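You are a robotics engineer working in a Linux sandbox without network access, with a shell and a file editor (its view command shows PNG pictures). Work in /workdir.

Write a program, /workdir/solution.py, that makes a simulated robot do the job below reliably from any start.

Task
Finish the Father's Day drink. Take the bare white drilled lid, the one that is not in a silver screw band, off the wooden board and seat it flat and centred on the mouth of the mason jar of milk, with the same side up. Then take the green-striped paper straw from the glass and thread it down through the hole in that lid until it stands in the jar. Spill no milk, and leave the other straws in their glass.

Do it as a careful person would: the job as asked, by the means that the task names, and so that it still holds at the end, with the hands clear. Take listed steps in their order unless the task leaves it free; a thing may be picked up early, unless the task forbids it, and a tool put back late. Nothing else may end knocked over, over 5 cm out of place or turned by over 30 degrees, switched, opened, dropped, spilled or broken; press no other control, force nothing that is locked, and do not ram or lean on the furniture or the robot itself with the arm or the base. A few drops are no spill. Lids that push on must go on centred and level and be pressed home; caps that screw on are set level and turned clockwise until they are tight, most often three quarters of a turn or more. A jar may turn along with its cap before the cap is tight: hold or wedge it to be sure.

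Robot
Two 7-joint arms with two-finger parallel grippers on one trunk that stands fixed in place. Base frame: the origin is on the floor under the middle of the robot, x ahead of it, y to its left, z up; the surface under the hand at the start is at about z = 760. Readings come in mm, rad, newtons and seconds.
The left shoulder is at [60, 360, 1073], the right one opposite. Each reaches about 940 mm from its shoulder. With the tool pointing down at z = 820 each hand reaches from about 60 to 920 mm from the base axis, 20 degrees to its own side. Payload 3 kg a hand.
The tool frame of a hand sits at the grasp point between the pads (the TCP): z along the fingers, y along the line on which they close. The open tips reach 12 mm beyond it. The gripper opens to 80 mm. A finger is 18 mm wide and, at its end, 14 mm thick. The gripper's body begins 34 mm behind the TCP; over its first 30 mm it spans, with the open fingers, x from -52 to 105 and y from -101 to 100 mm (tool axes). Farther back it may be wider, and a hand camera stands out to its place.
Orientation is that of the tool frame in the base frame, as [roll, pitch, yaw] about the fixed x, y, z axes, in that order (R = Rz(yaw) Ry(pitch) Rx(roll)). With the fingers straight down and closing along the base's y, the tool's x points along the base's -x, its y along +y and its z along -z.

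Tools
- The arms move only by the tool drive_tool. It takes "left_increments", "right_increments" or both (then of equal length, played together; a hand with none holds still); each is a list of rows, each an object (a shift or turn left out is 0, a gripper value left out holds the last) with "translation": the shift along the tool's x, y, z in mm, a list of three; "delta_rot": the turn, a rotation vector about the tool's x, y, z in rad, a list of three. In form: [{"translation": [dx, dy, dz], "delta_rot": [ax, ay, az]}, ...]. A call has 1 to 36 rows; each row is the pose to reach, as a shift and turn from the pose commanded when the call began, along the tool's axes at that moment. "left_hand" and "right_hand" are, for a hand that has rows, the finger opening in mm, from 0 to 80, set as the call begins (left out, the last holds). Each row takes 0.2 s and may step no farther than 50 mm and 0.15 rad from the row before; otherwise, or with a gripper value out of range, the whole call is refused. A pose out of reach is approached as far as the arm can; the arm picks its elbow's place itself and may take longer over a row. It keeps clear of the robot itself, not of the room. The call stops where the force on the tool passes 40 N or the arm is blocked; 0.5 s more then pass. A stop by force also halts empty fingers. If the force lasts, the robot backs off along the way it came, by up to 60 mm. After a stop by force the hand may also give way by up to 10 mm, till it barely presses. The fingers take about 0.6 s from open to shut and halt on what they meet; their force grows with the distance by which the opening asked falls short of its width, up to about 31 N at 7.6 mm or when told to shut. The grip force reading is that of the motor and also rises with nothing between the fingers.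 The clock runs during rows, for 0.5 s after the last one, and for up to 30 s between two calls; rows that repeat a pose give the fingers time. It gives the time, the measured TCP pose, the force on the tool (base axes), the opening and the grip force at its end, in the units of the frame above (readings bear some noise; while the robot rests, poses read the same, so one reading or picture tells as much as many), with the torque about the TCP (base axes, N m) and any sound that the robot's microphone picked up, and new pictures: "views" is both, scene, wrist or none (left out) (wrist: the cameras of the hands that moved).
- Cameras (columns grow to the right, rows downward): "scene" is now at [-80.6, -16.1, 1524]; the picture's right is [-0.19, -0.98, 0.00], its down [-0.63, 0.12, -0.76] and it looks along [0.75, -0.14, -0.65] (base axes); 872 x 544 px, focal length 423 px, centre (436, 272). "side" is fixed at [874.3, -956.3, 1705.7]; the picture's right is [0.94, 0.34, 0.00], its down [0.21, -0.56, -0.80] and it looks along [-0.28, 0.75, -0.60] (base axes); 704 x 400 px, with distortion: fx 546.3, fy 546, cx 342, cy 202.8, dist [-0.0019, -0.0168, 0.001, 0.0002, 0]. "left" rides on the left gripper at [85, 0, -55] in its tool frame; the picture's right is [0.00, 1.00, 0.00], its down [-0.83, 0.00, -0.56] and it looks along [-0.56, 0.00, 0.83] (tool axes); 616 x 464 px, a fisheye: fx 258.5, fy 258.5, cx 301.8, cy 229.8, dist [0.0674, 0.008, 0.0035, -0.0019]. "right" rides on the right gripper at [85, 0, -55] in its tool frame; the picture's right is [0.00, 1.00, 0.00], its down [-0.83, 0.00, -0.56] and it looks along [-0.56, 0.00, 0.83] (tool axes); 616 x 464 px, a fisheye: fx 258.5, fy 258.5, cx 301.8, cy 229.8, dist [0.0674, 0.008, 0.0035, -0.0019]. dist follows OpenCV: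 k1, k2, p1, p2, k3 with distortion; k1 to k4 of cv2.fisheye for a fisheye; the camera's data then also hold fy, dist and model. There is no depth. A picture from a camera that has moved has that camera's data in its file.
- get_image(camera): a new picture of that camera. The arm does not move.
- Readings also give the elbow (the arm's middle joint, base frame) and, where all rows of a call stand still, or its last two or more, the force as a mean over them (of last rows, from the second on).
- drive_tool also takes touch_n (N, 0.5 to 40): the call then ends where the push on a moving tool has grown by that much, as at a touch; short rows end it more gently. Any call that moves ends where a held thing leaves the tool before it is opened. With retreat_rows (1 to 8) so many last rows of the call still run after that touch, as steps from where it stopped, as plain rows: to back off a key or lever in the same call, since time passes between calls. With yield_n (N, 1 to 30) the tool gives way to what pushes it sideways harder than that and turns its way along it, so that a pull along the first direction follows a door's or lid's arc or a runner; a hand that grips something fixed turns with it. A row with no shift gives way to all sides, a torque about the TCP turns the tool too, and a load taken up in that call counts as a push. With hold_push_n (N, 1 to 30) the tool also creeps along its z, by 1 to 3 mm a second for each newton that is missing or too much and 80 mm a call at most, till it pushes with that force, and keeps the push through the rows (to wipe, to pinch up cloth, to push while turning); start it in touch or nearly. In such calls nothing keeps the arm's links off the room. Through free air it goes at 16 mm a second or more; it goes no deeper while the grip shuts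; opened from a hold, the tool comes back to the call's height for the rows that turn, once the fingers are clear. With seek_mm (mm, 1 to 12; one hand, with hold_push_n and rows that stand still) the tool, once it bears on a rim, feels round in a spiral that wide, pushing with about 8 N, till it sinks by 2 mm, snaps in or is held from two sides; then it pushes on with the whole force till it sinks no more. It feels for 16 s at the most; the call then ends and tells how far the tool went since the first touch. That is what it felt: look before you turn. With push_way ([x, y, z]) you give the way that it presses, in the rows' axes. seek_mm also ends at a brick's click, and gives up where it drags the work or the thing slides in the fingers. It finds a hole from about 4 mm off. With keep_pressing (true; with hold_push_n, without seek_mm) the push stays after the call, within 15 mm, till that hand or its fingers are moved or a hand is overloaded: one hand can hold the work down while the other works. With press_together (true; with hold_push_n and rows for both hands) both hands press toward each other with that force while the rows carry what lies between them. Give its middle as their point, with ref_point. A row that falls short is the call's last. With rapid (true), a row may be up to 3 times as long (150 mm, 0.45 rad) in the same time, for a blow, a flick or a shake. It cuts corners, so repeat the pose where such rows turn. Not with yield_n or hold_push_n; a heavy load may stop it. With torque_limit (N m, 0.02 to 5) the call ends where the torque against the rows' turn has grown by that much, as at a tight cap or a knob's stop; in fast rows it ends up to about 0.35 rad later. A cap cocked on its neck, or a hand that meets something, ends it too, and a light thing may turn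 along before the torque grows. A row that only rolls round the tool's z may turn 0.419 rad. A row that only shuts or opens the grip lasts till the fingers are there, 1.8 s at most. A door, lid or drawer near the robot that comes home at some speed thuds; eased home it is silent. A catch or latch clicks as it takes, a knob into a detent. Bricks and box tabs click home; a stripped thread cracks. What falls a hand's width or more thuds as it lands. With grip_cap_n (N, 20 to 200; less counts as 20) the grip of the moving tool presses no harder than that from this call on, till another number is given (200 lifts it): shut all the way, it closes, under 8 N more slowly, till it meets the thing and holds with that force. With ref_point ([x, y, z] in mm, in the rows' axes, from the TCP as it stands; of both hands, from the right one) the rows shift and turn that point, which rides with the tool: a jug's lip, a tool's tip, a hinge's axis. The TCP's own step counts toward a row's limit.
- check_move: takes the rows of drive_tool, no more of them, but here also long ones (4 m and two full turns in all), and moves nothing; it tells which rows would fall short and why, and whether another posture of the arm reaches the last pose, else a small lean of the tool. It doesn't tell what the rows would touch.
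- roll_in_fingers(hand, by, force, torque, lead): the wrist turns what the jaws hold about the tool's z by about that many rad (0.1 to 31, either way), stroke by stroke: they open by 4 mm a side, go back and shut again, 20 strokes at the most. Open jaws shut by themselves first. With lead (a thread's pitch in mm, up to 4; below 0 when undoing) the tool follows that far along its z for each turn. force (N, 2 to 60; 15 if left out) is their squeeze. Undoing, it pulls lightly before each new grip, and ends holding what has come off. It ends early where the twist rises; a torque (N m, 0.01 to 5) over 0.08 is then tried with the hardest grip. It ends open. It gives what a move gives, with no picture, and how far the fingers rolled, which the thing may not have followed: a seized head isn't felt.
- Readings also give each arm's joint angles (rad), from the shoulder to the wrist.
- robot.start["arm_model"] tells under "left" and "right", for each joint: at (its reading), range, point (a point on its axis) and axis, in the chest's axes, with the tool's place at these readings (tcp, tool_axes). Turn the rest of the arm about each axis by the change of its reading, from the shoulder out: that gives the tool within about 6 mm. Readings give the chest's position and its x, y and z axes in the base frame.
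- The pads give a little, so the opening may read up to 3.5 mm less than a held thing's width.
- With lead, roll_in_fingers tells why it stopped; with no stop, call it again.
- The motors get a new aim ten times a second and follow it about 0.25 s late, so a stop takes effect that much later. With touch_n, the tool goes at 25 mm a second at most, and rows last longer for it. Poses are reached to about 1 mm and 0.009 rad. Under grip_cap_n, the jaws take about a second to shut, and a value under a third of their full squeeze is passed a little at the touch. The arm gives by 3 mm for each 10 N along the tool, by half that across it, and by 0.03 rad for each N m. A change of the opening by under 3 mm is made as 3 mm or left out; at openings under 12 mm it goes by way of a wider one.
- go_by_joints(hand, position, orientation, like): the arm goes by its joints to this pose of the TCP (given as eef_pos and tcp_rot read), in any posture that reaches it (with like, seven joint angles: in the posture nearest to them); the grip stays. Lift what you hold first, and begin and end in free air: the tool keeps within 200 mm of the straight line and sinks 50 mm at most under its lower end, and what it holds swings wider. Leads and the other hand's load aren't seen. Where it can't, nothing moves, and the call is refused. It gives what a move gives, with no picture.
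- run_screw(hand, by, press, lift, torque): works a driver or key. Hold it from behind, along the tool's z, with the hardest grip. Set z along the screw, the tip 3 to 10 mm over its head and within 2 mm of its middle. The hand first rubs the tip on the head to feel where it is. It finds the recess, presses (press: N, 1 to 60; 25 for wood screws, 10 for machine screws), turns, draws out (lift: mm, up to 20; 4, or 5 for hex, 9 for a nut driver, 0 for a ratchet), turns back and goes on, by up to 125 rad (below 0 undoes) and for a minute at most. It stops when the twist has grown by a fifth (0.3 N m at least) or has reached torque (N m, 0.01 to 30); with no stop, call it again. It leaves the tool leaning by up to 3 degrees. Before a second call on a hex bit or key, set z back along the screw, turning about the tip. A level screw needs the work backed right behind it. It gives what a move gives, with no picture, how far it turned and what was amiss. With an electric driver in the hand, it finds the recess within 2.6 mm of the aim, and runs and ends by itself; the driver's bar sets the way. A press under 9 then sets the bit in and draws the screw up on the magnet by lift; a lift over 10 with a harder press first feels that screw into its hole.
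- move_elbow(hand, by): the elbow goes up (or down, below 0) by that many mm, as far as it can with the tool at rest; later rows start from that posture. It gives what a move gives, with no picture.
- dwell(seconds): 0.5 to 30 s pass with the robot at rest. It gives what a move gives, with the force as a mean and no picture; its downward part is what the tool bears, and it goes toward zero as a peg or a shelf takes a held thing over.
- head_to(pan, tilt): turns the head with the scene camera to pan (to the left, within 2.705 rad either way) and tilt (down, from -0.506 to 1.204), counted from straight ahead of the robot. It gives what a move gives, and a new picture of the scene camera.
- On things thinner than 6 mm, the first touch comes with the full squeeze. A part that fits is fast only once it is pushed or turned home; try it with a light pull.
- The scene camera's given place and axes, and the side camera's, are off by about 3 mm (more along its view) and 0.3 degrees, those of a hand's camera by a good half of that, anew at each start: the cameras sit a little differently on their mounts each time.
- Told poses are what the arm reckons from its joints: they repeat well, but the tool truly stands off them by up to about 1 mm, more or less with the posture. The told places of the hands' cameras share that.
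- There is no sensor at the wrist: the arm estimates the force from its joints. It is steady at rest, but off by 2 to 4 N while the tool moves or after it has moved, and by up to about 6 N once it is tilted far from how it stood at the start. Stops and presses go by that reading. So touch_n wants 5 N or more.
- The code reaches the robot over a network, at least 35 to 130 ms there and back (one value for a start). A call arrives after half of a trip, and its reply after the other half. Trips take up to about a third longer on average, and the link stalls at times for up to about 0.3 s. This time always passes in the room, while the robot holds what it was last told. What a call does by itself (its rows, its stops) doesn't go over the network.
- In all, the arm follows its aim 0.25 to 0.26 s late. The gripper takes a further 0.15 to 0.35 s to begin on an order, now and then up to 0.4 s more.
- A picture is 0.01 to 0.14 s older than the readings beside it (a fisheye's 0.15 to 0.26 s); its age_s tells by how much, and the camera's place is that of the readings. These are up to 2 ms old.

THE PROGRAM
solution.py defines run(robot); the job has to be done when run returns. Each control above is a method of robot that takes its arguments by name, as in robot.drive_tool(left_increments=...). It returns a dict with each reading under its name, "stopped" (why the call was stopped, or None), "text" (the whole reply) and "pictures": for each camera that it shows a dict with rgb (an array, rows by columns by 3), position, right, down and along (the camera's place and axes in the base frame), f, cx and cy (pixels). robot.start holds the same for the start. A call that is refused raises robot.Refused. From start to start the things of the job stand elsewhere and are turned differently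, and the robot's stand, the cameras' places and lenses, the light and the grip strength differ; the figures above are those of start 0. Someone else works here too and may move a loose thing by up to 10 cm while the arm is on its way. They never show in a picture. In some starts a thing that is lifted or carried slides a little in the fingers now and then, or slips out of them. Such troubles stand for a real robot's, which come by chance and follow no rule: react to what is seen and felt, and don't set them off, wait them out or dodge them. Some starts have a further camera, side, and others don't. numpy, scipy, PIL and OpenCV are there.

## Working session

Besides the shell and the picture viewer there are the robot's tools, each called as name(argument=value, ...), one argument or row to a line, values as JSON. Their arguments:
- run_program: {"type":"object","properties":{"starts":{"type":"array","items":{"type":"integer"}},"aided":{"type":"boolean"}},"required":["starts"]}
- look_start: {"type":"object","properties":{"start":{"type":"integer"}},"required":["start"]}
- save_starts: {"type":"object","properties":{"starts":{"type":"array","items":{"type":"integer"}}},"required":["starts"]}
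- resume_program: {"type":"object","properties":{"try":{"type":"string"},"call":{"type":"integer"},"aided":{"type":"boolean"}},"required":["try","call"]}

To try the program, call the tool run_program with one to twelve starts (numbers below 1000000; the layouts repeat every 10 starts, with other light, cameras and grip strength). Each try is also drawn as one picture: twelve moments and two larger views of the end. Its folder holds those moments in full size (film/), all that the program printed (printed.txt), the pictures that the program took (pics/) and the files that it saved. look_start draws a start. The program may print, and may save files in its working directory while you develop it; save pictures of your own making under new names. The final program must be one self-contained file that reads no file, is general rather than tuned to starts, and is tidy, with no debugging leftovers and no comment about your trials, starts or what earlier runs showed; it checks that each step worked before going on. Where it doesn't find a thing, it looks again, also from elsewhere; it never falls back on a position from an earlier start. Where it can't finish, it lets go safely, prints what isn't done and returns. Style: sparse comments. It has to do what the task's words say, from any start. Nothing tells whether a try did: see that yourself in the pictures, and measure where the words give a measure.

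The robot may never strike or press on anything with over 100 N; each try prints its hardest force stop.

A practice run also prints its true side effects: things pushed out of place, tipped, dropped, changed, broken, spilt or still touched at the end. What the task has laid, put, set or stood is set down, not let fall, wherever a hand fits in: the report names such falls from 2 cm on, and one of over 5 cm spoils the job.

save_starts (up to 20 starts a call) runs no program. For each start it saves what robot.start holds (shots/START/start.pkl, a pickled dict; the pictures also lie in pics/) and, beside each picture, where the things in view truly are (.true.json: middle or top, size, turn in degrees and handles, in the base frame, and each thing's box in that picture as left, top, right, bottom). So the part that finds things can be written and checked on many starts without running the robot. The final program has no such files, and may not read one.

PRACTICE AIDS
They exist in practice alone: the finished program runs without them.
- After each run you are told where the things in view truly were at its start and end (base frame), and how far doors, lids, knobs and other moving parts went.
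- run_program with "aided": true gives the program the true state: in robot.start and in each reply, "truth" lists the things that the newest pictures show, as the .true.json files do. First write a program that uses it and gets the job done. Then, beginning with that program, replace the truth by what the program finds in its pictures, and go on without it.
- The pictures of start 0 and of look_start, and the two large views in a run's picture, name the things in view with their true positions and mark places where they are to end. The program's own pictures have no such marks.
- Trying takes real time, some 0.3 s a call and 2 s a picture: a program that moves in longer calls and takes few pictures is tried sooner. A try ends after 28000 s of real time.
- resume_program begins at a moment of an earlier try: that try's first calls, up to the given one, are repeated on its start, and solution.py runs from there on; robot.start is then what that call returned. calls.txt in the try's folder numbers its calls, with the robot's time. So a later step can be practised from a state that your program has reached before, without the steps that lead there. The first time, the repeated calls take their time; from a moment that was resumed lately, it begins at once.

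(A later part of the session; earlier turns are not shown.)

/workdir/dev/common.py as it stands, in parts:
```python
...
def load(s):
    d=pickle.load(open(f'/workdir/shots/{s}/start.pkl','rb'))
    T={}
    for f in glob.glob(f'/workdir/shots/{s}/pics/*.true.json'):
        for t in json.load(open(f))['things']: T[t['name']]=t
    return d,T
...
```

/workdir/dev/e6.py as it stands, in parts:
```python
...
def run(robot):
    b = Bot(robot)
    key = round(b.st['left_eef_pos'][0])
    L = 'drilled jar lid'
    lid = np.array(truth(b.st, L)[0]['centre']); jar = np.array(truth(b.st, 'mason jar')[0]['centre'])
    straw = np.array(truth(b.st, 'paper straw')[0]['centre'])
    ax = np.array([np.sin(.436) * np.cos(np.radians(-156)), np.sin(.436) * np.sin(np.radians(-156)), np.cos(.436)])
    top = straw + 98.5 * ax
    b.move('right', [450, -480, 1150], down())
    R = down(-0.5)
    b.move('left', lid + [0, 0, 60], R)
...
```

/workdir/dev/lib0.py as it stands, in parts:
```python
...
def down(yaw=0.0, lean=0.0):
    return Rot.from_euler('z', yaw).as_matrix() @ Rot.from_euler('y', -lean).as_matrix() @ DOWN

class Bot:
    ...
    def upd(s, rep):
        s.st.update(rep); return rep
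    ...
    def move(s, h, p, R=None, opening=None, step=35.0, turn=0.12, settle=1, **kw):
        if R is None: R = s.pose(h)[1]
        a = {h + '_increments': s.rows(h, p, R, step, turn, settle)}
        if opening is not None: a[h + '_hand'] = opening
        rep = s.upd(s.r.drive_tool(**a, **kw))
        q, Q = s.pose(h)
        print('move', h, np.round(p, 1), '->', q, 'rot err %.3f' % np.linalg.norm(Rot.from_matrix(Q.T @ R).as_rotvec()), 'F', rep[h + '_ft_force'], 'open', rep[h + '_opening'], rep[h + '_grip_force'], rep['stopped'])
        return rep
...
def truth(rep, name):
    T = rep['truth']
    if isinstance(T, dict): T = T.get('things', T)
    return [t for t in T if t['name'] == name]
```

```bash
cd /workdir; head -11 runs/009_start0/printed.txt | cut -c1-200; head -20 runs/009_start0/calls.txt | cut -c1-200; grep -h "^move left" runs/008_start2/printed.txt | head -3; grep -h "^move right" runs/008_start2/printed.txt
```

```text
{} 30 20 L [20.3, 20.3, 20.3, 20.3, 20.3, 20.3, 20.3] R [20.0, 20.0, 20.0, 20.0, 20.0, 20.0, 20.0] t [1.3, 1.4, 1.4, 1.2, 1.2, 1.3, 1.4] (30.4, 29.9, 1.2)
{} 20 14 L [14.3, 14.3, 14.3, 14.3, 14.3, 14.3, 14.3] R [13.8, 13.8, 13.8, 13.8, 13.8, 13.8, 13.8] t [1.4, 1.2, 1.3, 1.3, 1.4, 1.4, 1.2] (20.3, 20.0, 1.1)
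{} 20 12 L [12.5, 12.5, 12.5, 12.5, 12.5, 12.5, 12.5] R [12.0, 12.0, 12.0, 12.0, 12.0, 12.0, 12.0] t [1.3, 1.3, 1.4, 1.2, 1.2, 1.4, 1.4] (20.3, 20.0, 1.1)
{} 20 10 L [10.4, 10.4, 10.4, 10.4, 10.4, 10.4, 10.4] R [9.6, 9.6, 10.4, 10.4, 10.4, 10.4, 10.4] t [1.3, 1.3, 1.4, 1.4, 1.4, 1.4, 1.3] (20.3, 20.5, 1.2)
{} 20 8 L [8.8, 7.8, 7.3, 8.6, 7.5, 9.1, 7.8] R [9.1, 8.1, 7.8, 7.8, 7.8, 7.5, 7.3] t [1.3, 1.2, 1.6, 1.4, 1.1, 1.3, 1.3] (20.0, 19.5, 1.2)
{} 20 7.4 L [7.8, 7.8, 7.5, 7.0, 7.8, 7.8, 7.3] R [8.3, 6.8, 7.3, 6.5, 7.3, 6.5, 7.0] t [1.3, 1.4, 1.4, 1.3, 1.3, 1.4, 1.4] (19.8, 19.5, 1.1)
{} 20 6 L [6.8, 5.5, 6.8, 5.5, 5.2, 6.0, 6.2] R [6.2, 6.5, 6.8, 5.7, 5.2, 6.5, 4.9] t [1.2, 1.4, 1.5, 1.4, 1.4, 1.4, 1.6] (20.0, 19.5, 1.1)
{} 12.5 6 L [6.5, 6.8, 5.7, 5.5, 6.8, 5.7, 5.2] R [6.0, 6.0, 6.0, 6.0, 6.0, 6.0, 6.2] t [1.4, 1.3, 1.3, 1.3, 1.4, 1.4, 1.4] (12.5, 12.2, 0.9)
{} 9.5 6 L [6.2, 6.5, 5.7, 5.5, 5.7, 6.2, 5.2] R [6.5, 6.5, 5.7, 6.2, 5.2, 5.2, 6.5] t [1.7, 1.9, 1.5, 1.5, 1.4, 1.6, 1.5] (8.6, 10.1, 1.0)
{} 40 6 L [6.2, 6.5, 6.8, 5.5, 7.0, 5.7, 5.5] R [7.0, 6.0, 6.0, 6.0, 6.0, 6.0, 6.0] t [1.3, 1.4, 1.4, 1.4, 1.3, 1.3, 1.4] (39.8, 39.8, 1.6)
steps [(6.4, (7.0, 7.8, 1.0)), (8, (7.0, 7.8, 0.9)), (6, (7.0, 7.8, 1.0)), (7.6, (7.0, 7.8, 0.9)), (5.9, (7.0, 5.7, 1.5)), (7.5, (7.0, 7.0, 1.5)), (5.5, (7.0, 7.0, 0.9)), (7.5, (7.0, 7.0, 1.0)), (5.0,
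1 1.4 s drive_tool
2 2.7 s drive_tool
3 4.1 s drive_tool
4 5.5 s drive_tool
5 6.4 s drive_tool
6 7.8 s drive_tool
7 8.9 s drive_tool
8 10.1 s drive_tool
9 11.2 s drive_tool
10 12.4 s drive_tool
11 13.6 s drive_tool
12 14.9 s drive_tool
13 16.1 s drive_tool
14 17.5 s drive_tool
15 18.2 s drive_tool
16 19.6 s drive_tool
17 20.9 s drive_tool
18 22.1 s drive_tool
19 23.3 s drive_tool
20 24.6 s drive_tool
move left [550. 220. 855.] -> [549.7 220.  854.7] rot err 0.004 F [0.5, -0.4, 1.4] open 79.9 0.1 None
move left [550. 220. 811.] -> [550.1 220.4 811.4] rot err 0.006 F [0.9, -1.1, 0.5] open 79.9 0.1 None
move left [550. 220. 800.] -> [550.2 219.4 806.9] rot err 0.005 F [-0.3, -0.2, 1.3] open 79.9 0.1 stopped in row 8 (left hand): the force on the tool changed by as much as was asked; the commanded pose now lies on the row's line, as far along as the tool got
move right [ 450 -480 1150] -> [ 449.8 -480.6 1150.3] rot err 0.003 F [1.0, 0.8, -0.8] open 79.9 0.0 None
move right [ 767.7 -213.5 1056.1] -> [ 767.1 -213.5 1056.2] rot err 0.004 F [2.0, -0.5, -1.4] open 19.6 0.1 None
move right [ 804.4 -197.2  969.9] -> [ 804.7 -197.8  969.6] rot err 0.004 F [1.0, -0.9, -1.8] open 19.6 0.1 None
move right [ 819.4 -190.5  934.6] -> [ 818.5 -191.4  957.7] rot err 0.025 F [-12.2, -4.0, 31.1] open 14.1 0.8 None
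move right [ 763.8 -215.2 1065.1] -> [ 765.9 -211.7 1040.2] rot err 0.029 F [2.5, -0.4, -0.9] open 20.7 0.1 None
```

View /workdir/runs/008_start2/film.png

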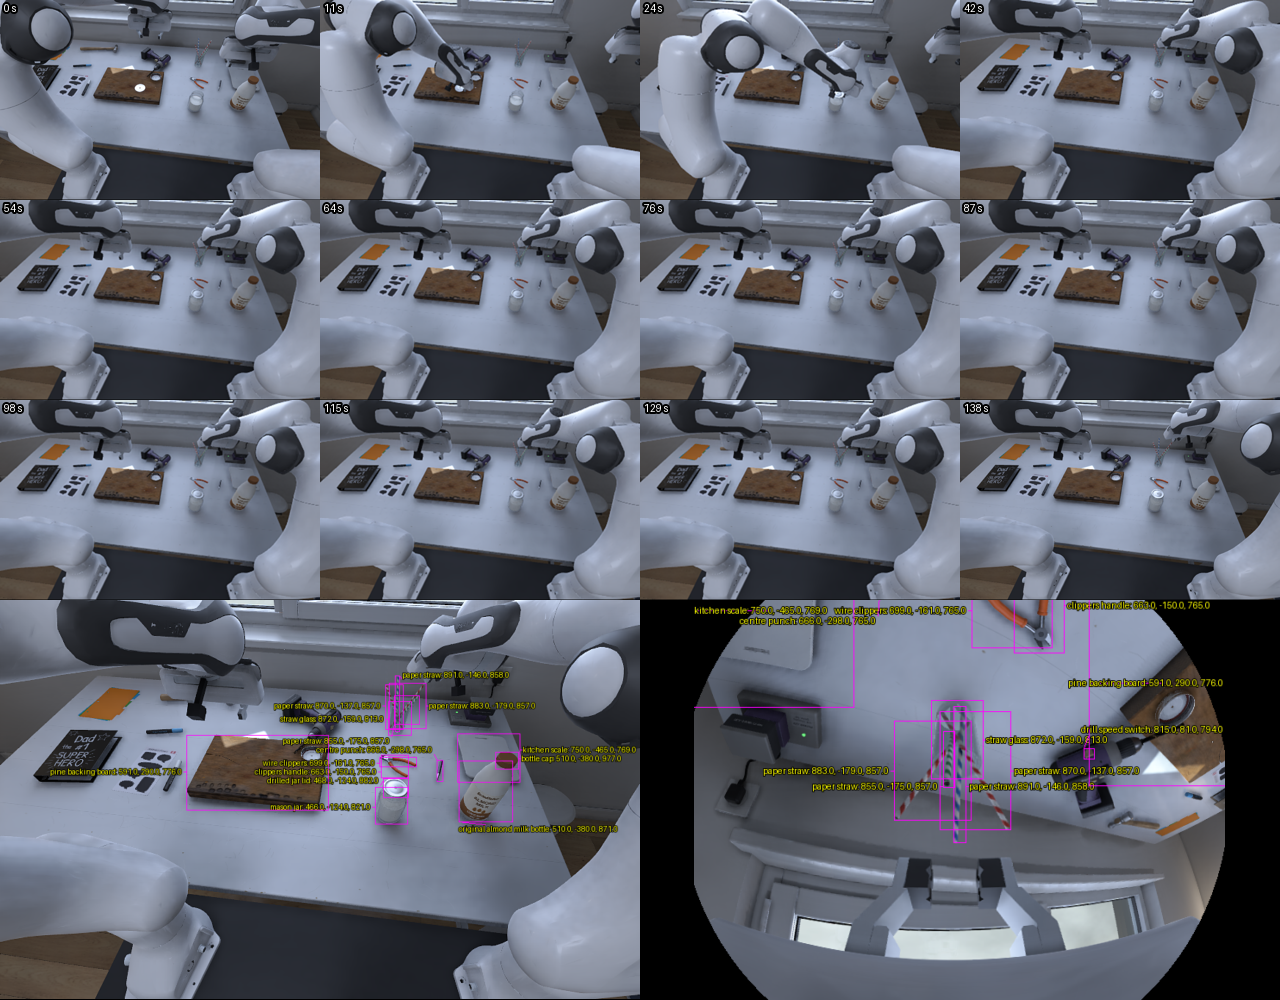

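```bash
cd /workdir; python3 - <<'EOF'
import pickle
keys={s:tuple(round(v) for v in pickle.load(open(f'shots/{s}/start.pkl','rb'))['left_eef_pos'][:2]) for s in range(20)}
open('dev/keys.py','w').write('KEYS = '+repr({v:k for k,v in keys.items()})+'\ndef start_no(b):\n    return KEYS.get(tuple(round(v) for v in b.r.start["left_eef_pos"][:2]))\n')
EOF
cat > dev/e8.py <<'EOF'
def tr(b, n):
    t = truth(b.st, n)[0]; return t['centre'], t['yaw'], t['tilt']
def grip(b, h, op, n=1, **kw):
    rep = b.upd(b.r.drive_tool(**{h + '_increments': [{}] * n, h + '_hand': op}, **kw))
    return rep[h + '_opening'], rep[h + '_grip_force']
def run(robot):
    b = Bot(robot)
    s = start_no(b); v = s % 6
    straw = np.array(truth(b.st, 'paper straw')[0]['centre'])
    az = np.radians(-157.5)
    ax = np.array([np.sin(.445) * np.cos(az), np.sin(.445) * np.sin(az), np.cos(.445)])
    top = straw + 98.5 * ax
    R = down(az + np.pi, 0.445)
    import builtins
    pr = builtins.print; builtins.print = lambda *a: None
    b.move('right', top + 120 * ax, R, opening=26)
    b.move('right', top + 25 * ax, R)
    b.move('right', top - 14 * ax, R, step=6)
    builtins.print = pr
    grip(b, 'right', 12.5)
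    out = []
    if v < 3:
        op = (6.3, 6.0, 5.8)[v]
        for k in range(20):
            out.append(grip(b, 'right', op, 2)); grip(b, 'right', 12.5)
    elif v in (3, 4):
        op = 3.5
        for k in range(4):
            out.append(grip(b, 'right', op, 6, **({'grip_cap_n': 20} if v == 4 else {}))); grip(b, 'right', 12.5)
    else:
        op = 'two-stage'
        for k in range(4):
            out.append(grip(b, 'right', 6.0, 2)); out.append(grip(b, 'right', 2.5, 6, grip_cap_n=20)); grip(b, 'right', 12.5)
    print('RESULT', s, v, op, out, tr(b, 'paper straw'))
    builtins.print = lambda *a: None
    b.move('right', top + 60 * ax, R, step=20)
    builtins.print = pr
EOF
cat dev/lib0.py dev/keys.py dev/e8.py > solution.py
```

```text
(no output)
```

run_program(
  starts=[0,1,2,3,4,5],
  aided=true,
)

```text
start 0: the program ran to its end; ended at 55 s after 45 calls; force stops 0; side effects: none; picture: runs/010_start0/film.png
truly, at the start (base frame, mm): drilled jar lid middle [550.0, 170.0, 795.0], turned -90.0 degrees; mason jar middle [461.0, -98.0, 821.0], turned -115.0 degrees; paper straw middle [852.0, -226.0, 858.0], turned -156.0 degrees; bottle cap middle [510.0, -430.0, 977.0], turned -105.0 degrees; original almond milk bottle middle [510.0, -430.0, 871.0], turned -105.0 degrees; screw band middle [653.0, 83.0, 801.0], turned -15.0 degrees; pine backing board middle [591.0, 240.0, 776.0], turned -90.0 degrees; pilot-holed jar lid middle [653.0, 83.0, 796.0], turned -15.0 degrees; clippers handle middle [663.0, -200.0, 765.0], turned to 20.0 degrees (shut 0.0, open 20.0)
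truly, at the end (base frame, mm): drilled jar lid middle [550.0, 170.0, 795.0], turned -90.0 degrees; mason jar middle [461.0, -98.0, 821.0], turned -115.0 degrees; paper straw middle [852.0, -225.0, 857.0], turned -132.0 degrees; paper straw middle [853.0, -193.0, 859.0], turned 110.0 degrees; paper straw middle [887.0, -227.0, 859.0], turned -70.0 degrees; paper straw middle [888.0, -194.0, 858.0], turned 24.0 degrees; straw glass middle [870.0, -210.0, 813.0], turned -90.0 degrees; wire clippers middle [699.0, -211.0, 765.0], turned 70.0 degrees; clippers handle middle [663.0, -200.0, 765.0], turned to 20.0 degrees (shut 0.0, open 20.0); centre punch middle [666.0, -348.0, 765.0], turned -15.0 degrees; bottle cap middle [510.0, -430.0, 977.0], turned -105.0 degrees; drill speed switch middle [815.0, 31.0, 794.0], slid to 0.0 (shut 0.0, open 9.0); kitchen scale middle [750.0, -515.0, 769.0], turned -90.0 degrees; original almond milk bottle middle [510.0, -430.0, 871.0], turned -105.0 degrees; spare battery pack middle [970.0, -522.0, 813.0], turned -90.0 degrees; battery charger middle [970.0, -495.0, 783.0], turned -90.0 degrees
truly, parts that move: clippers handle turns from 0 (shut) to 20 (open) degrees: 20 at the start, 20 to 20 on the way, 20 at the end; drill speed switch slides from 0 (shut) to 9 (open) mm: 0 at the start, 0 to 0 on the way, 0 at the end
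RESULT 0 0 6.3 [(6.5, 0.1), (7.0, 0.1), (6.0, 0.0), (6.0, 0.0), (6.2, 0.0), (6.5, 0.1), (7.3, 0.1), (6.2, 0.0), (6.5, 0.1), (7.3, 0.1), (6.5, 0.1), (7.0, 0.0), (6.0, 0.0), (6.0, 0.0), (6.0, 0.2), (6.0, 0.1), (6.0, 0.1), (5.7, 0.0), (5.5, 0.1), (7.0, 0.0)] ([852.0, -225.0, 857.0], -132.0, 26)

start 1: the program ran to its end; ended at 56 s after 45 calls; force stops 0; side effects: none; picture: runs/010_start1/film.png
truly, at the start (base frame, mm): drilled jar lid middle [650.0, 220.0, 795.0], turned -90.0 degrees; mason jar middle [604.0, -231.0, 821.0], turned -24.0 degrees; paper straw middle [952.0, -176.0, 858.0], turned -156.0 degrees; bottle cap middle [610.0, -380.0, 977.0], turned -105.0 degrees; original almond milk bottle middle [610.0, -380.0, 871.0], turned -105.0 degrees; screw band middle [753.0, 133.0, 801.0], turned -15.0 degrees; pine backing board middle [691.0, 290.0, 776.0], turned -90.0 degrees; pilot-holed jar lid middle [753.0, 133.0, 796.0], turned -15.0 degrees; centre punch middle [766.0, -298.0, 765.0], turned -15.0 degrees; clippers handle middle [763.0, -150.0, 765.0], turned to 20.0 degrees (shut 0.0, open 20.0); kitchen scale tare button middle [764.0, -520.0, 779.0], slid to -0.0 (shut 0.0, open 2.0); wire clippers middle [799.0, -161.0, 765.0], turned 70.0 degrees; drill chuck middle [853.0, 144.0, 796.0], turned to -0.0 degrees (shut 0.0, open 360.0)
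truly, at the end (base frame, mm): drilled jar lid middle [650.0, 220.0, 795.0], turned -90.0 degrees; mason jar middle [604.0, -231.0, 821.0], turned -24.0 degrees; paper straw middle [953.0, -175.0, 857.0], turned -131.0 degrees; paper straw middle [954.0, -143.0, 858.0], turned 110.0 degrees; paper straw middle [986.0, -177.0, 859.0], turned -70.0 degrees; paper straw middle [988.0, -145.0, 858.0], turned 24.0 degrees; straw glass middle [970.0, -160.0, 813.0], turned -90.0 degrees; wire clippers middle [799.0, -161.0, 765.0], turned 70.0 degrees; clippers handle middle [763.0, -150.0, 765.0], turned to 20.0 degrees (shut 0.0, open 20.0); centre punch middle [766.0, -298.0, 765.0], turned -15.0 degrees; bottle cap middle [610.0, -380.0, 977.0], turned -105.0 degrees; kitchen scale middle [850.0, -465.0, 769.0], turned -90.0 degrees; drill speed switch middle [915.0, 81.0, 794.0], slid to 0.0 (shut 0.0, open 9.0); original almond milk bottle middle [610.0, -380.0, 871.0], turned -105.0 degrees; spare battery pack middle [1070.0, -472.0, 813.0], turned -90.0 degrees; battery charger middle [1070.0, -445.0, 783.0], turned -90.0 degrees
truly, parts that move: clippers handle turns from 0 (shut) to 20 (open) degrees: 20 at the start, 20 to 20 on the way, 20 at the end; kitchen scale tare button slides from 0 (shut) to 2 (open) mm: -0 at the start, -0 to -0 on the way, -0 at the end; drill chuck turns from 0 (shut) to 360 (open) degrees: -0 at the start, -0 to -0 on the way, -0 at the end; drill speed switch slides from 0 (shut) to 9 (open) mm: 0 at the start, 0 to 0 on the way, 0 at the end
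RESULT 1 1 6.0 [(7.0, 0.2), (5.9, 0.5), (5.9, 0.1), (5.9, 0.2), (5.9, 0.0), (5.9, 0.5), (5.9, 0.1), (5.9, 0.0), (5.9, 0.1), (5.9, 0.2), (6.3, 0.1), (6.6, 0.0), (7.0, 0.0), (5.9, 0.2), (5.6, 0.4), (5.6, 0.1), (5.6, 1.4), (7.0, 0.2), (5.9, 0.1), (5.9, 0.1)] ([953.0, -175.0, 857.0], -131.0, 27)

start 2: the program ran to its end; ended at 60 s after 45 calls; force stops 0; side effects: none; picture: runs/010_start2/film.png
truly, at the start (base frame, mm): drilled jar lid middle [550.0, 220.0, 795.0], turned -90.0 degrees; mason jar middle [466.0, -124.0, 821.0], turned 103.0 degrees; paper straw middle [852.0, -176.0, 858.0], turned -156.0 degrees; bottle cap middle [510.0, -380.0, 977.0], turned -105.0 degrees; original almond milk bottle middle [510.0, -380.0, 871.0], turned -105.0 degrees; screw band middle [653.0, 133.0, 801.0], turned -15.0 degrees; pilot-holed jar lid middle [653.0, 133.0, 796.0], turned -15.0 degrees; drill chuck middle [753.0, 144.0, 796.0], turned to -0.0 degrees (shut 0.0, open 360.0); pine backing board middle [591.0, 290.0, 776.0], turned -90.0 degrees; drill speed switch middle [815.0, 81.0, 794.0], slid to 0.0 (shut 0.0, open 9.0); drill trigger middle [842.0, 156.0, 795.0], slid to -0.0 (shut 0.0, open 7.0); centre punch middle [666.0, -298.0, 765.0], turned -15.0 degrees; cordless drill middle [868.0, 155.0, 794.0], turned 153.0 degrees; clippers handle middle [663.0, -150.0, 765.0], turned to 20.0 degrees (shut 0.0, open 20.0); wire clippers middle [699.0, -161.0, 765.0], turned 70.0 degrees; battery pack middle [916.0, 238.0, 794.0], turned 153.0 degrees
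truly, at the end (base frame, mm): drilled jar lid middle [550.0, 220.0, 795.0], turned -90.0 degrees; mason jar middle [466.0, -124.0, 821.0], turned 103.0 degrees; paper straw middle [853.0, -175.0, 857.0], turned -139.0 degrees; paper straw middle [855.0, -143.0, 858.0], turned 110.0 degrees; paper straw middle [880.0, -180.0, 857.0], turned -69.0 degrees; paper straw middle [888.0, -146.0, 858.0], turned 24.0 degrees; straw glass middle [870.0, -160.0, 813.0], turned -90.0 degrees; wire clippers middle [699.0, -161.0, 765.0], turned 70.0 degrees; clippers handle middle [663.0, -150.0, 765.0], turned to 20.0 degrees (shut 0.0, open 20.0); centre punch middle [666.0, -298.0, 765.0], turned -15.0 degrees; screw band middle [653.0, 133.0, 801.0], turned -15.0 degrees; pilot-holed jar lid middle [653.0, 133.0, 796.0], turned -15.0 degrees; bottle cap middle [510.0, -380.0, 977.0], turned -105.0 degrees; drill chuck middle [753.0, 144.0, 796.0], turned to -0.0 degrees (shut 0.0, open 360.0); drill speed switch middle [815.0, 81.0, 794.0], slid to 0.0 (shut 0.0, open 9.0); kitchen scale middle [750.0, -465.0, 769.0], turned -90.0 degrees
truly, parts that move: drill chuck turns from 0 (shut) to 360 (open) degrees: -0 at the start, -0 to -0 on the way, -0 at the end; drill speed switch slides from 0 (shut) to 9 (open) mm: 0 at the start, 0 to 0 on the way, 0 at the end; drill trigger slides from 0 (shut) to 7 (open) mm: -0 at the start, -0 to -0 on the way, -0 at the end; clippers handle turns from 0 (shut) to 20 (open) degrees: 20 at the start, 20 to 20 on the way, 20 at the end
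RESULT 2 2 5.8 [(6.3, 0.1), (5.9, 2.6), (5.9, 0.5), (5.9, 0.3), (5.9, 0.2), (5.9, 0.1), (6.3, 0.0), (6.3, 0.1), (6.7, 0.0), (5.9, 1.6), (5.9, 0.3), (5.9, 0.3), (5.9, 0.1), (5.9, 0.0), (5.9, 0.2), (5.9, 0.1), (5.9, 0.1), (5.9, 0.0), (5.9, 0.0), (6.3, 0.1)] ([853.0, -175.0, 857.0], -139.0, 27)

start 3: the program ran to its end; ended at 23 s after 13 calls; force stops 0; side effects: straw broken; picture: runs/010_start3/film.png
truly, at the start (base frame, mm): drilled jar lid middle [600.0, 170.0, 795.0], turned -90.0 degrees; mason jar middle [515.0, -103.0, 821.0], turned 158.0 degrees; paper straw middle [902.0, -226.0, 858.0], turned -156.0 degrees; bottle cap middle [560.0, -430.0, 977.0], turned -105.0 degrees; original almond milk bottle middle [560.0, -430.0, 871.0], turned -105.0 degrees; pine backing board middle [641.0, 240.0, 776.0], turned -90.0 degrees; screw band middle [703.0, 83.0, 801.0], turned -15.0 degrees; pilot-holed jar lid middle [703.0, 83.0, 796.0], turned -15.0 degrees; centre punch middle [716.0, -348.0, 765.0], turned -15.0 degrees; clippers handle middle [713.0, -200.0, 765.0], turned to 20.0 degrees (shut 0.0, open 20.0); drill chuck middle [803.0, 94.0, 796.0], turned to -0.0 degrees (shut 0.0, open 360.0); wire clippers middle [749.0, -212.0, 765.0], turned 70.0 degrees
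truly, at the end (base frame, mm): drilled jar lid middle [600.0, 170.0, 795.0], turned -90.0 degrees; mason jar middle [515.0, -103.0, 821.0], turned 158.0 degrees; paper straw middle [903.0, -225.0, 857.0], turned -137.0 degrees; paper straw middle [905.0, -193.0, 858.0], turned 110.0 degrees; paper straw middle [931.0, -230.0, 858.0], turned -68.0 degrees; paper straw middle [942.0, -210.0, 857.0], turned 27.0 degrees; straw glass middle [920.0, -210.0, 813.0], turned -90.0 degrees; wire clippers middle [749.0, -212.0, 765.0], turned 70.0 degrees; clippers handle middle [713.0, -200.0, 765.0], turned to 20.0 degrees (shut 0.0, open 20.0); centre punch middle [716.0, -348.0, 765.0], turned -15.0 degrees; bottle cap middle [560.0, -430.0, 977.0], turned -105.0 degrees; drill speed switch middle [865.0, 30.0, 794.0], slid to 0.0 (shut 0.0, open 9.0); kitchen scale middle [800.0, -515.0, 769.0], turned -90.0 degrees; original almond milk bottle middle [560.0, -430.0, 871.0], turned -105.0 degrees; pine backing board middle [641.0, 240.0, 776.0], turned -90.0 degrees; spare battery pack middle [1020.0, -522.0, 813.0], turned -90.0 degrees
truly, parts that move: clippers handle turns from 0 (shut) to 20 (open) degrees: 20 at the start, 20 to 20 on the way, 20 at the end; drill chuck turns from 0 (shut) to 360 (open) degrees: -0 at the start, -0 to -0 on the way, -0 at the end; drill speed switch slides from 0 (shut) to 9 (open) mm: 0 at the start, 0 to 0 on the way, 0 at the end; drill direction switch slides from -4 (shut) to 4 (open) mm: 4 at the start, 4 to 4 on the way, 4 at the end
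RESULT 3 3 3.5 [(4.5, 5.0), (4.5, 3.8), (4.5, 3.5), (4.5, 3.9)] ([903.0, -225.0, 857.0], -137.0, 26)

start 4: the program ran to its end; ended at 28 s after 13 calls; force stops 0; side effects: straw broken; picture: runs/010_start4/film.png
truly, at the start (base frame, mm): drilled jar lid middle [550.0, 220.0, 795.0], turned -90.0 degrees; mason jar middle [525.0, -175.0, 821.0], turned -49.0 degrees; paper straw middle [852.0, -176.0, 858.0], turned -156.0 degrees; bottle cap middle [510.0, -380.0, 977.0], turned -105.0 degrees; original almond milk bottle middle [510.0, -380.0, 871.0], turned -105.0 degrees; screw band middle [653.0, 133.0, 801.0], turned -15.0 degrees; pilot-holed jar lid middle [653.0, 133.0, 796.0], turned -15.0 degrees; pine backing board middle [591.0, 290.0, 776.0], turned -90.0 degrees; drill chuck middle [753.0, 144.0, 796.0], turned to -0.0 degrees (shut 0.0, open 360.0)
truly, at the end (base frame, mm): drilled jar lid middle [550.0, 220.0, 795.0], turned -90.0 degrees; mason jar middle [525.0, -175.0, 821.0], turned -49.0 degrees; paper straw middle [853.0, -175.0, 857.0], turned -138.0 degrees; paper straw middle [857.0, -141.0, 858.0], turned 110.0 degrees; paper straw middle [881.0, -180.0, 857.0], turned -68.0 degrees; paper straw middle [888.0, -145.0, 858.0], turned 25.0 degrees; straw glass middle [870.0, -160.0, 813.0], turned -90.0 degrees; wire clippers middle [699.0, -161.0, 765.0], turned 70.0 degrees; clippers handle middle [663.0, -150.0, 765.0], turned to 20.0 degrees (shut 0.0, open 20.0); centre punch middle [666.0, -298.0, 765.0], turned -15.0 degrees; bottle cap middle [510.0, -380.0, 977.0], turned -105.0 degrees; kitchen scale middle [750.0, -465.0, 769.0], turned -90.0 degrees; drill speed switch middle [815.0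, 81.0, 794.0], slid to 0.0 (shut 0.0, open 9.0); original almond milk bottle middle [510.0, -380.0, 871.0], turned -105.0 degrees; spare battery pack middle [970.0, -472.0, 813.0], turned -90.0 degrees; battery charger middle [970.0, -445.0, 783.0], turned -90.0 degrees
truly, parts that move: drill chuck turns from 0 (shut) to 360 (open) degrees: -0 at the start, -0 to -0 on the way, -0 at the end; clippers handle turns from 0 (shut) to 20 (open) degrees: 20 at the start, 20 to 20 on the way, 20 at the end; drill speed switch slides from 0 (shut) to 9 (open) mm: 0 at the start, 0 to 0 on the way, 0 at the end; drill direction switch slides from -4 (shut) to 4 (open) mm: 4 at the start, 4 to 4 on the way, 4 at the end
RESULT 4 4 3.5 [(5.9, 0.9), (3.9, 2.6), (5.1, 0.0), (6.2, 0.0)] ([853.0, -175.0, 857.0], -138.0, 26)

start 5: the program ran to its end; ended at 30 s after 17 calls; force stops 0; side effects: straw broken; picture: runs/010_start5/film.png
truly, at the start (base frame, mm): drilled jar lid middle [600.0, 170.0, 795.0], turned -90.0 degrees; mason jar middle [512.0, -81.0, 821.0], turned 7.0 degrees; paper straw middle [902.0, -226.0, 858.0], turned -156.0 degrees; bottle cap middle [560.0, -430.0, 977.0], turned -105.0 degrees; original almond milk bottle middle [560.0, -430.0, 871.0], turned -105.0 degrees; screw band middle [703.0, 83.0, 801.0], turned -15.0 degrees; pilot-holed jar lid middle [703.0, 83.0, 796.0], turned -15.0 degrees; pine backing board middle [641.0, 240.0, 776.0], turned -90.0 degrees; drill chuck middle [803.0, 94.0, 796.0], turned to -0.0 degrees (shut 0.0, open 360.0); clippers handle middle [713.0, -200.0, 765.0], turned to 20.0 degrees (shut 0.0, open 20.0)
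truly, at the end (base frame, mm): drilled jar lid middle [600.0, 170.0, 795.0], turned -90.0 degrees; mason jar middle [512.0, -81.0, 821.0], turned 7.0 degrees; paper straw middle [903.0, -225.0, 858.0], turned -135.0 degrees; paper straw middle [930.0, -231.0, 858.0], turned -70.0 degrees; paper straw middle [910.0, -190.0, 857.0], turned 113.0 degrees; paper straw middle [942.0, -210.0, 857.0], turned 24.0 degrees; straw glass middle [920.0, -210.0, 813.0], turned -90.0 degrees; wire clippers middle [749.0, -212.0, 765.0], turned 70.0 degrees; clippers handle middle [713.0, -200.0, 765.0], turned to 20.0 degrees (shut 0.0, open 20.0); centre punch middle [716.0, -348.0, 765.0], turned -15.0 degrees; bottle cap middle [560.0, -430.0, 977.0], turned -105.0 degrees; kitchen scale middle [800.0, -515.0, 769.0], turned -90.0 degrees; drill speed switch middle [865.0, 30.0, 794.0], slid to 0.0 (shut 0.0, open 9.0); original almond milk bottle middle [560.0, -430.0, 871.0], turned -105.0 degrees; spare battery pack middle [1020.0, -522.0, 813.0], turned -90.0 degrees; battery charger middle [1020.0, -495.0, 783.0], turned -90.0 degrees
truly, parts that move: drill chuck turns from 0 (shut) to 360 (open) degrees: -0 at the start, -0 to -0 on the way, -0 at the end; clippers handle turns from 0 (shut) to 20 (open) degrees: 20 at the start, 20 to 20 on the way, 20 at the end; drill speed switch slides from 0 (shut) to 9 (open) mm: 0 at the start, 0 to 0 on the way, 0 at the end
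RESULT 5 5 two-stage [(6.7, 0.0), (4.8, 9.2), (5.7, 0.1), (4.6, 8.8), (5.1, 0.0), (4.4, 22.7), (6.7, 0.1), (4.2, 7.4)] ([903.0, -225.0, 858.0], -135.0, 26)
```

```bash
cd /workdir; cat > dev/e9.py <<'EOF'
def tr(b, n):
    t = truth(b.st, n)[0]; return t['centre'], t['yaw'], t['tilt']
def grip(b, h, op, n=1, **kw):
    rep = b.upd(b.r.drive_tool(**{h + '_increments': [{}] * n, h + '_hand': op}, **kw))
    return rep[h + '_opening'], rep[h + '_grip_force']
def run(robot):
    b = Bot(robot)
    s = start_no(b); v = s % 6
    straw = np.array(truth(b.st, 'paper straw')[0]['centre'])
    az = np.radians(-157.5)
    ax = np.array([np.sin(.445) * np.cos(az), np.sin(.445) * np.sin(az), np.cos(.445)])
    top = straw + 98.5 * ax
    R = down(az + np.pi, 0.445)
    if v >= 3: R = R @ Rot.from_euler('z', -np.radians(22.5)).as_matrix()
    import builtins
    pr = builtins.print; builtins.print = lambda *a: None
    b.move('right', top + 120 * ax, R, opening=26)
    b.move('right', top + 25 * ax, R)
    b.move('right', top - 14 * ax, R, step=6)
    builtins.print = pr
    grip(b, 'right', 12.5)
    low = (5.3, 5.1, 4.9)[v % 3]
    for op in np.arange(5.9, low - 0.01, -0.2):
        out = []
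        for k in range(5):
            out.append(grip(b, 'right', op, 2) + (int(tr(b, 'paper straw')[1]),)); grip(b, 'right', 12.5)
        print('RESULT', s, '%.1f' % op, out)
    builtins.print = lambda *a: None
    b.move('right', top + 60 * ax, R, step=20)
    builtins.print = pr
EOF
cat dev/lib0.py dev/keys.py dev/e9.py > solution.py
```

```text
(no output)
```

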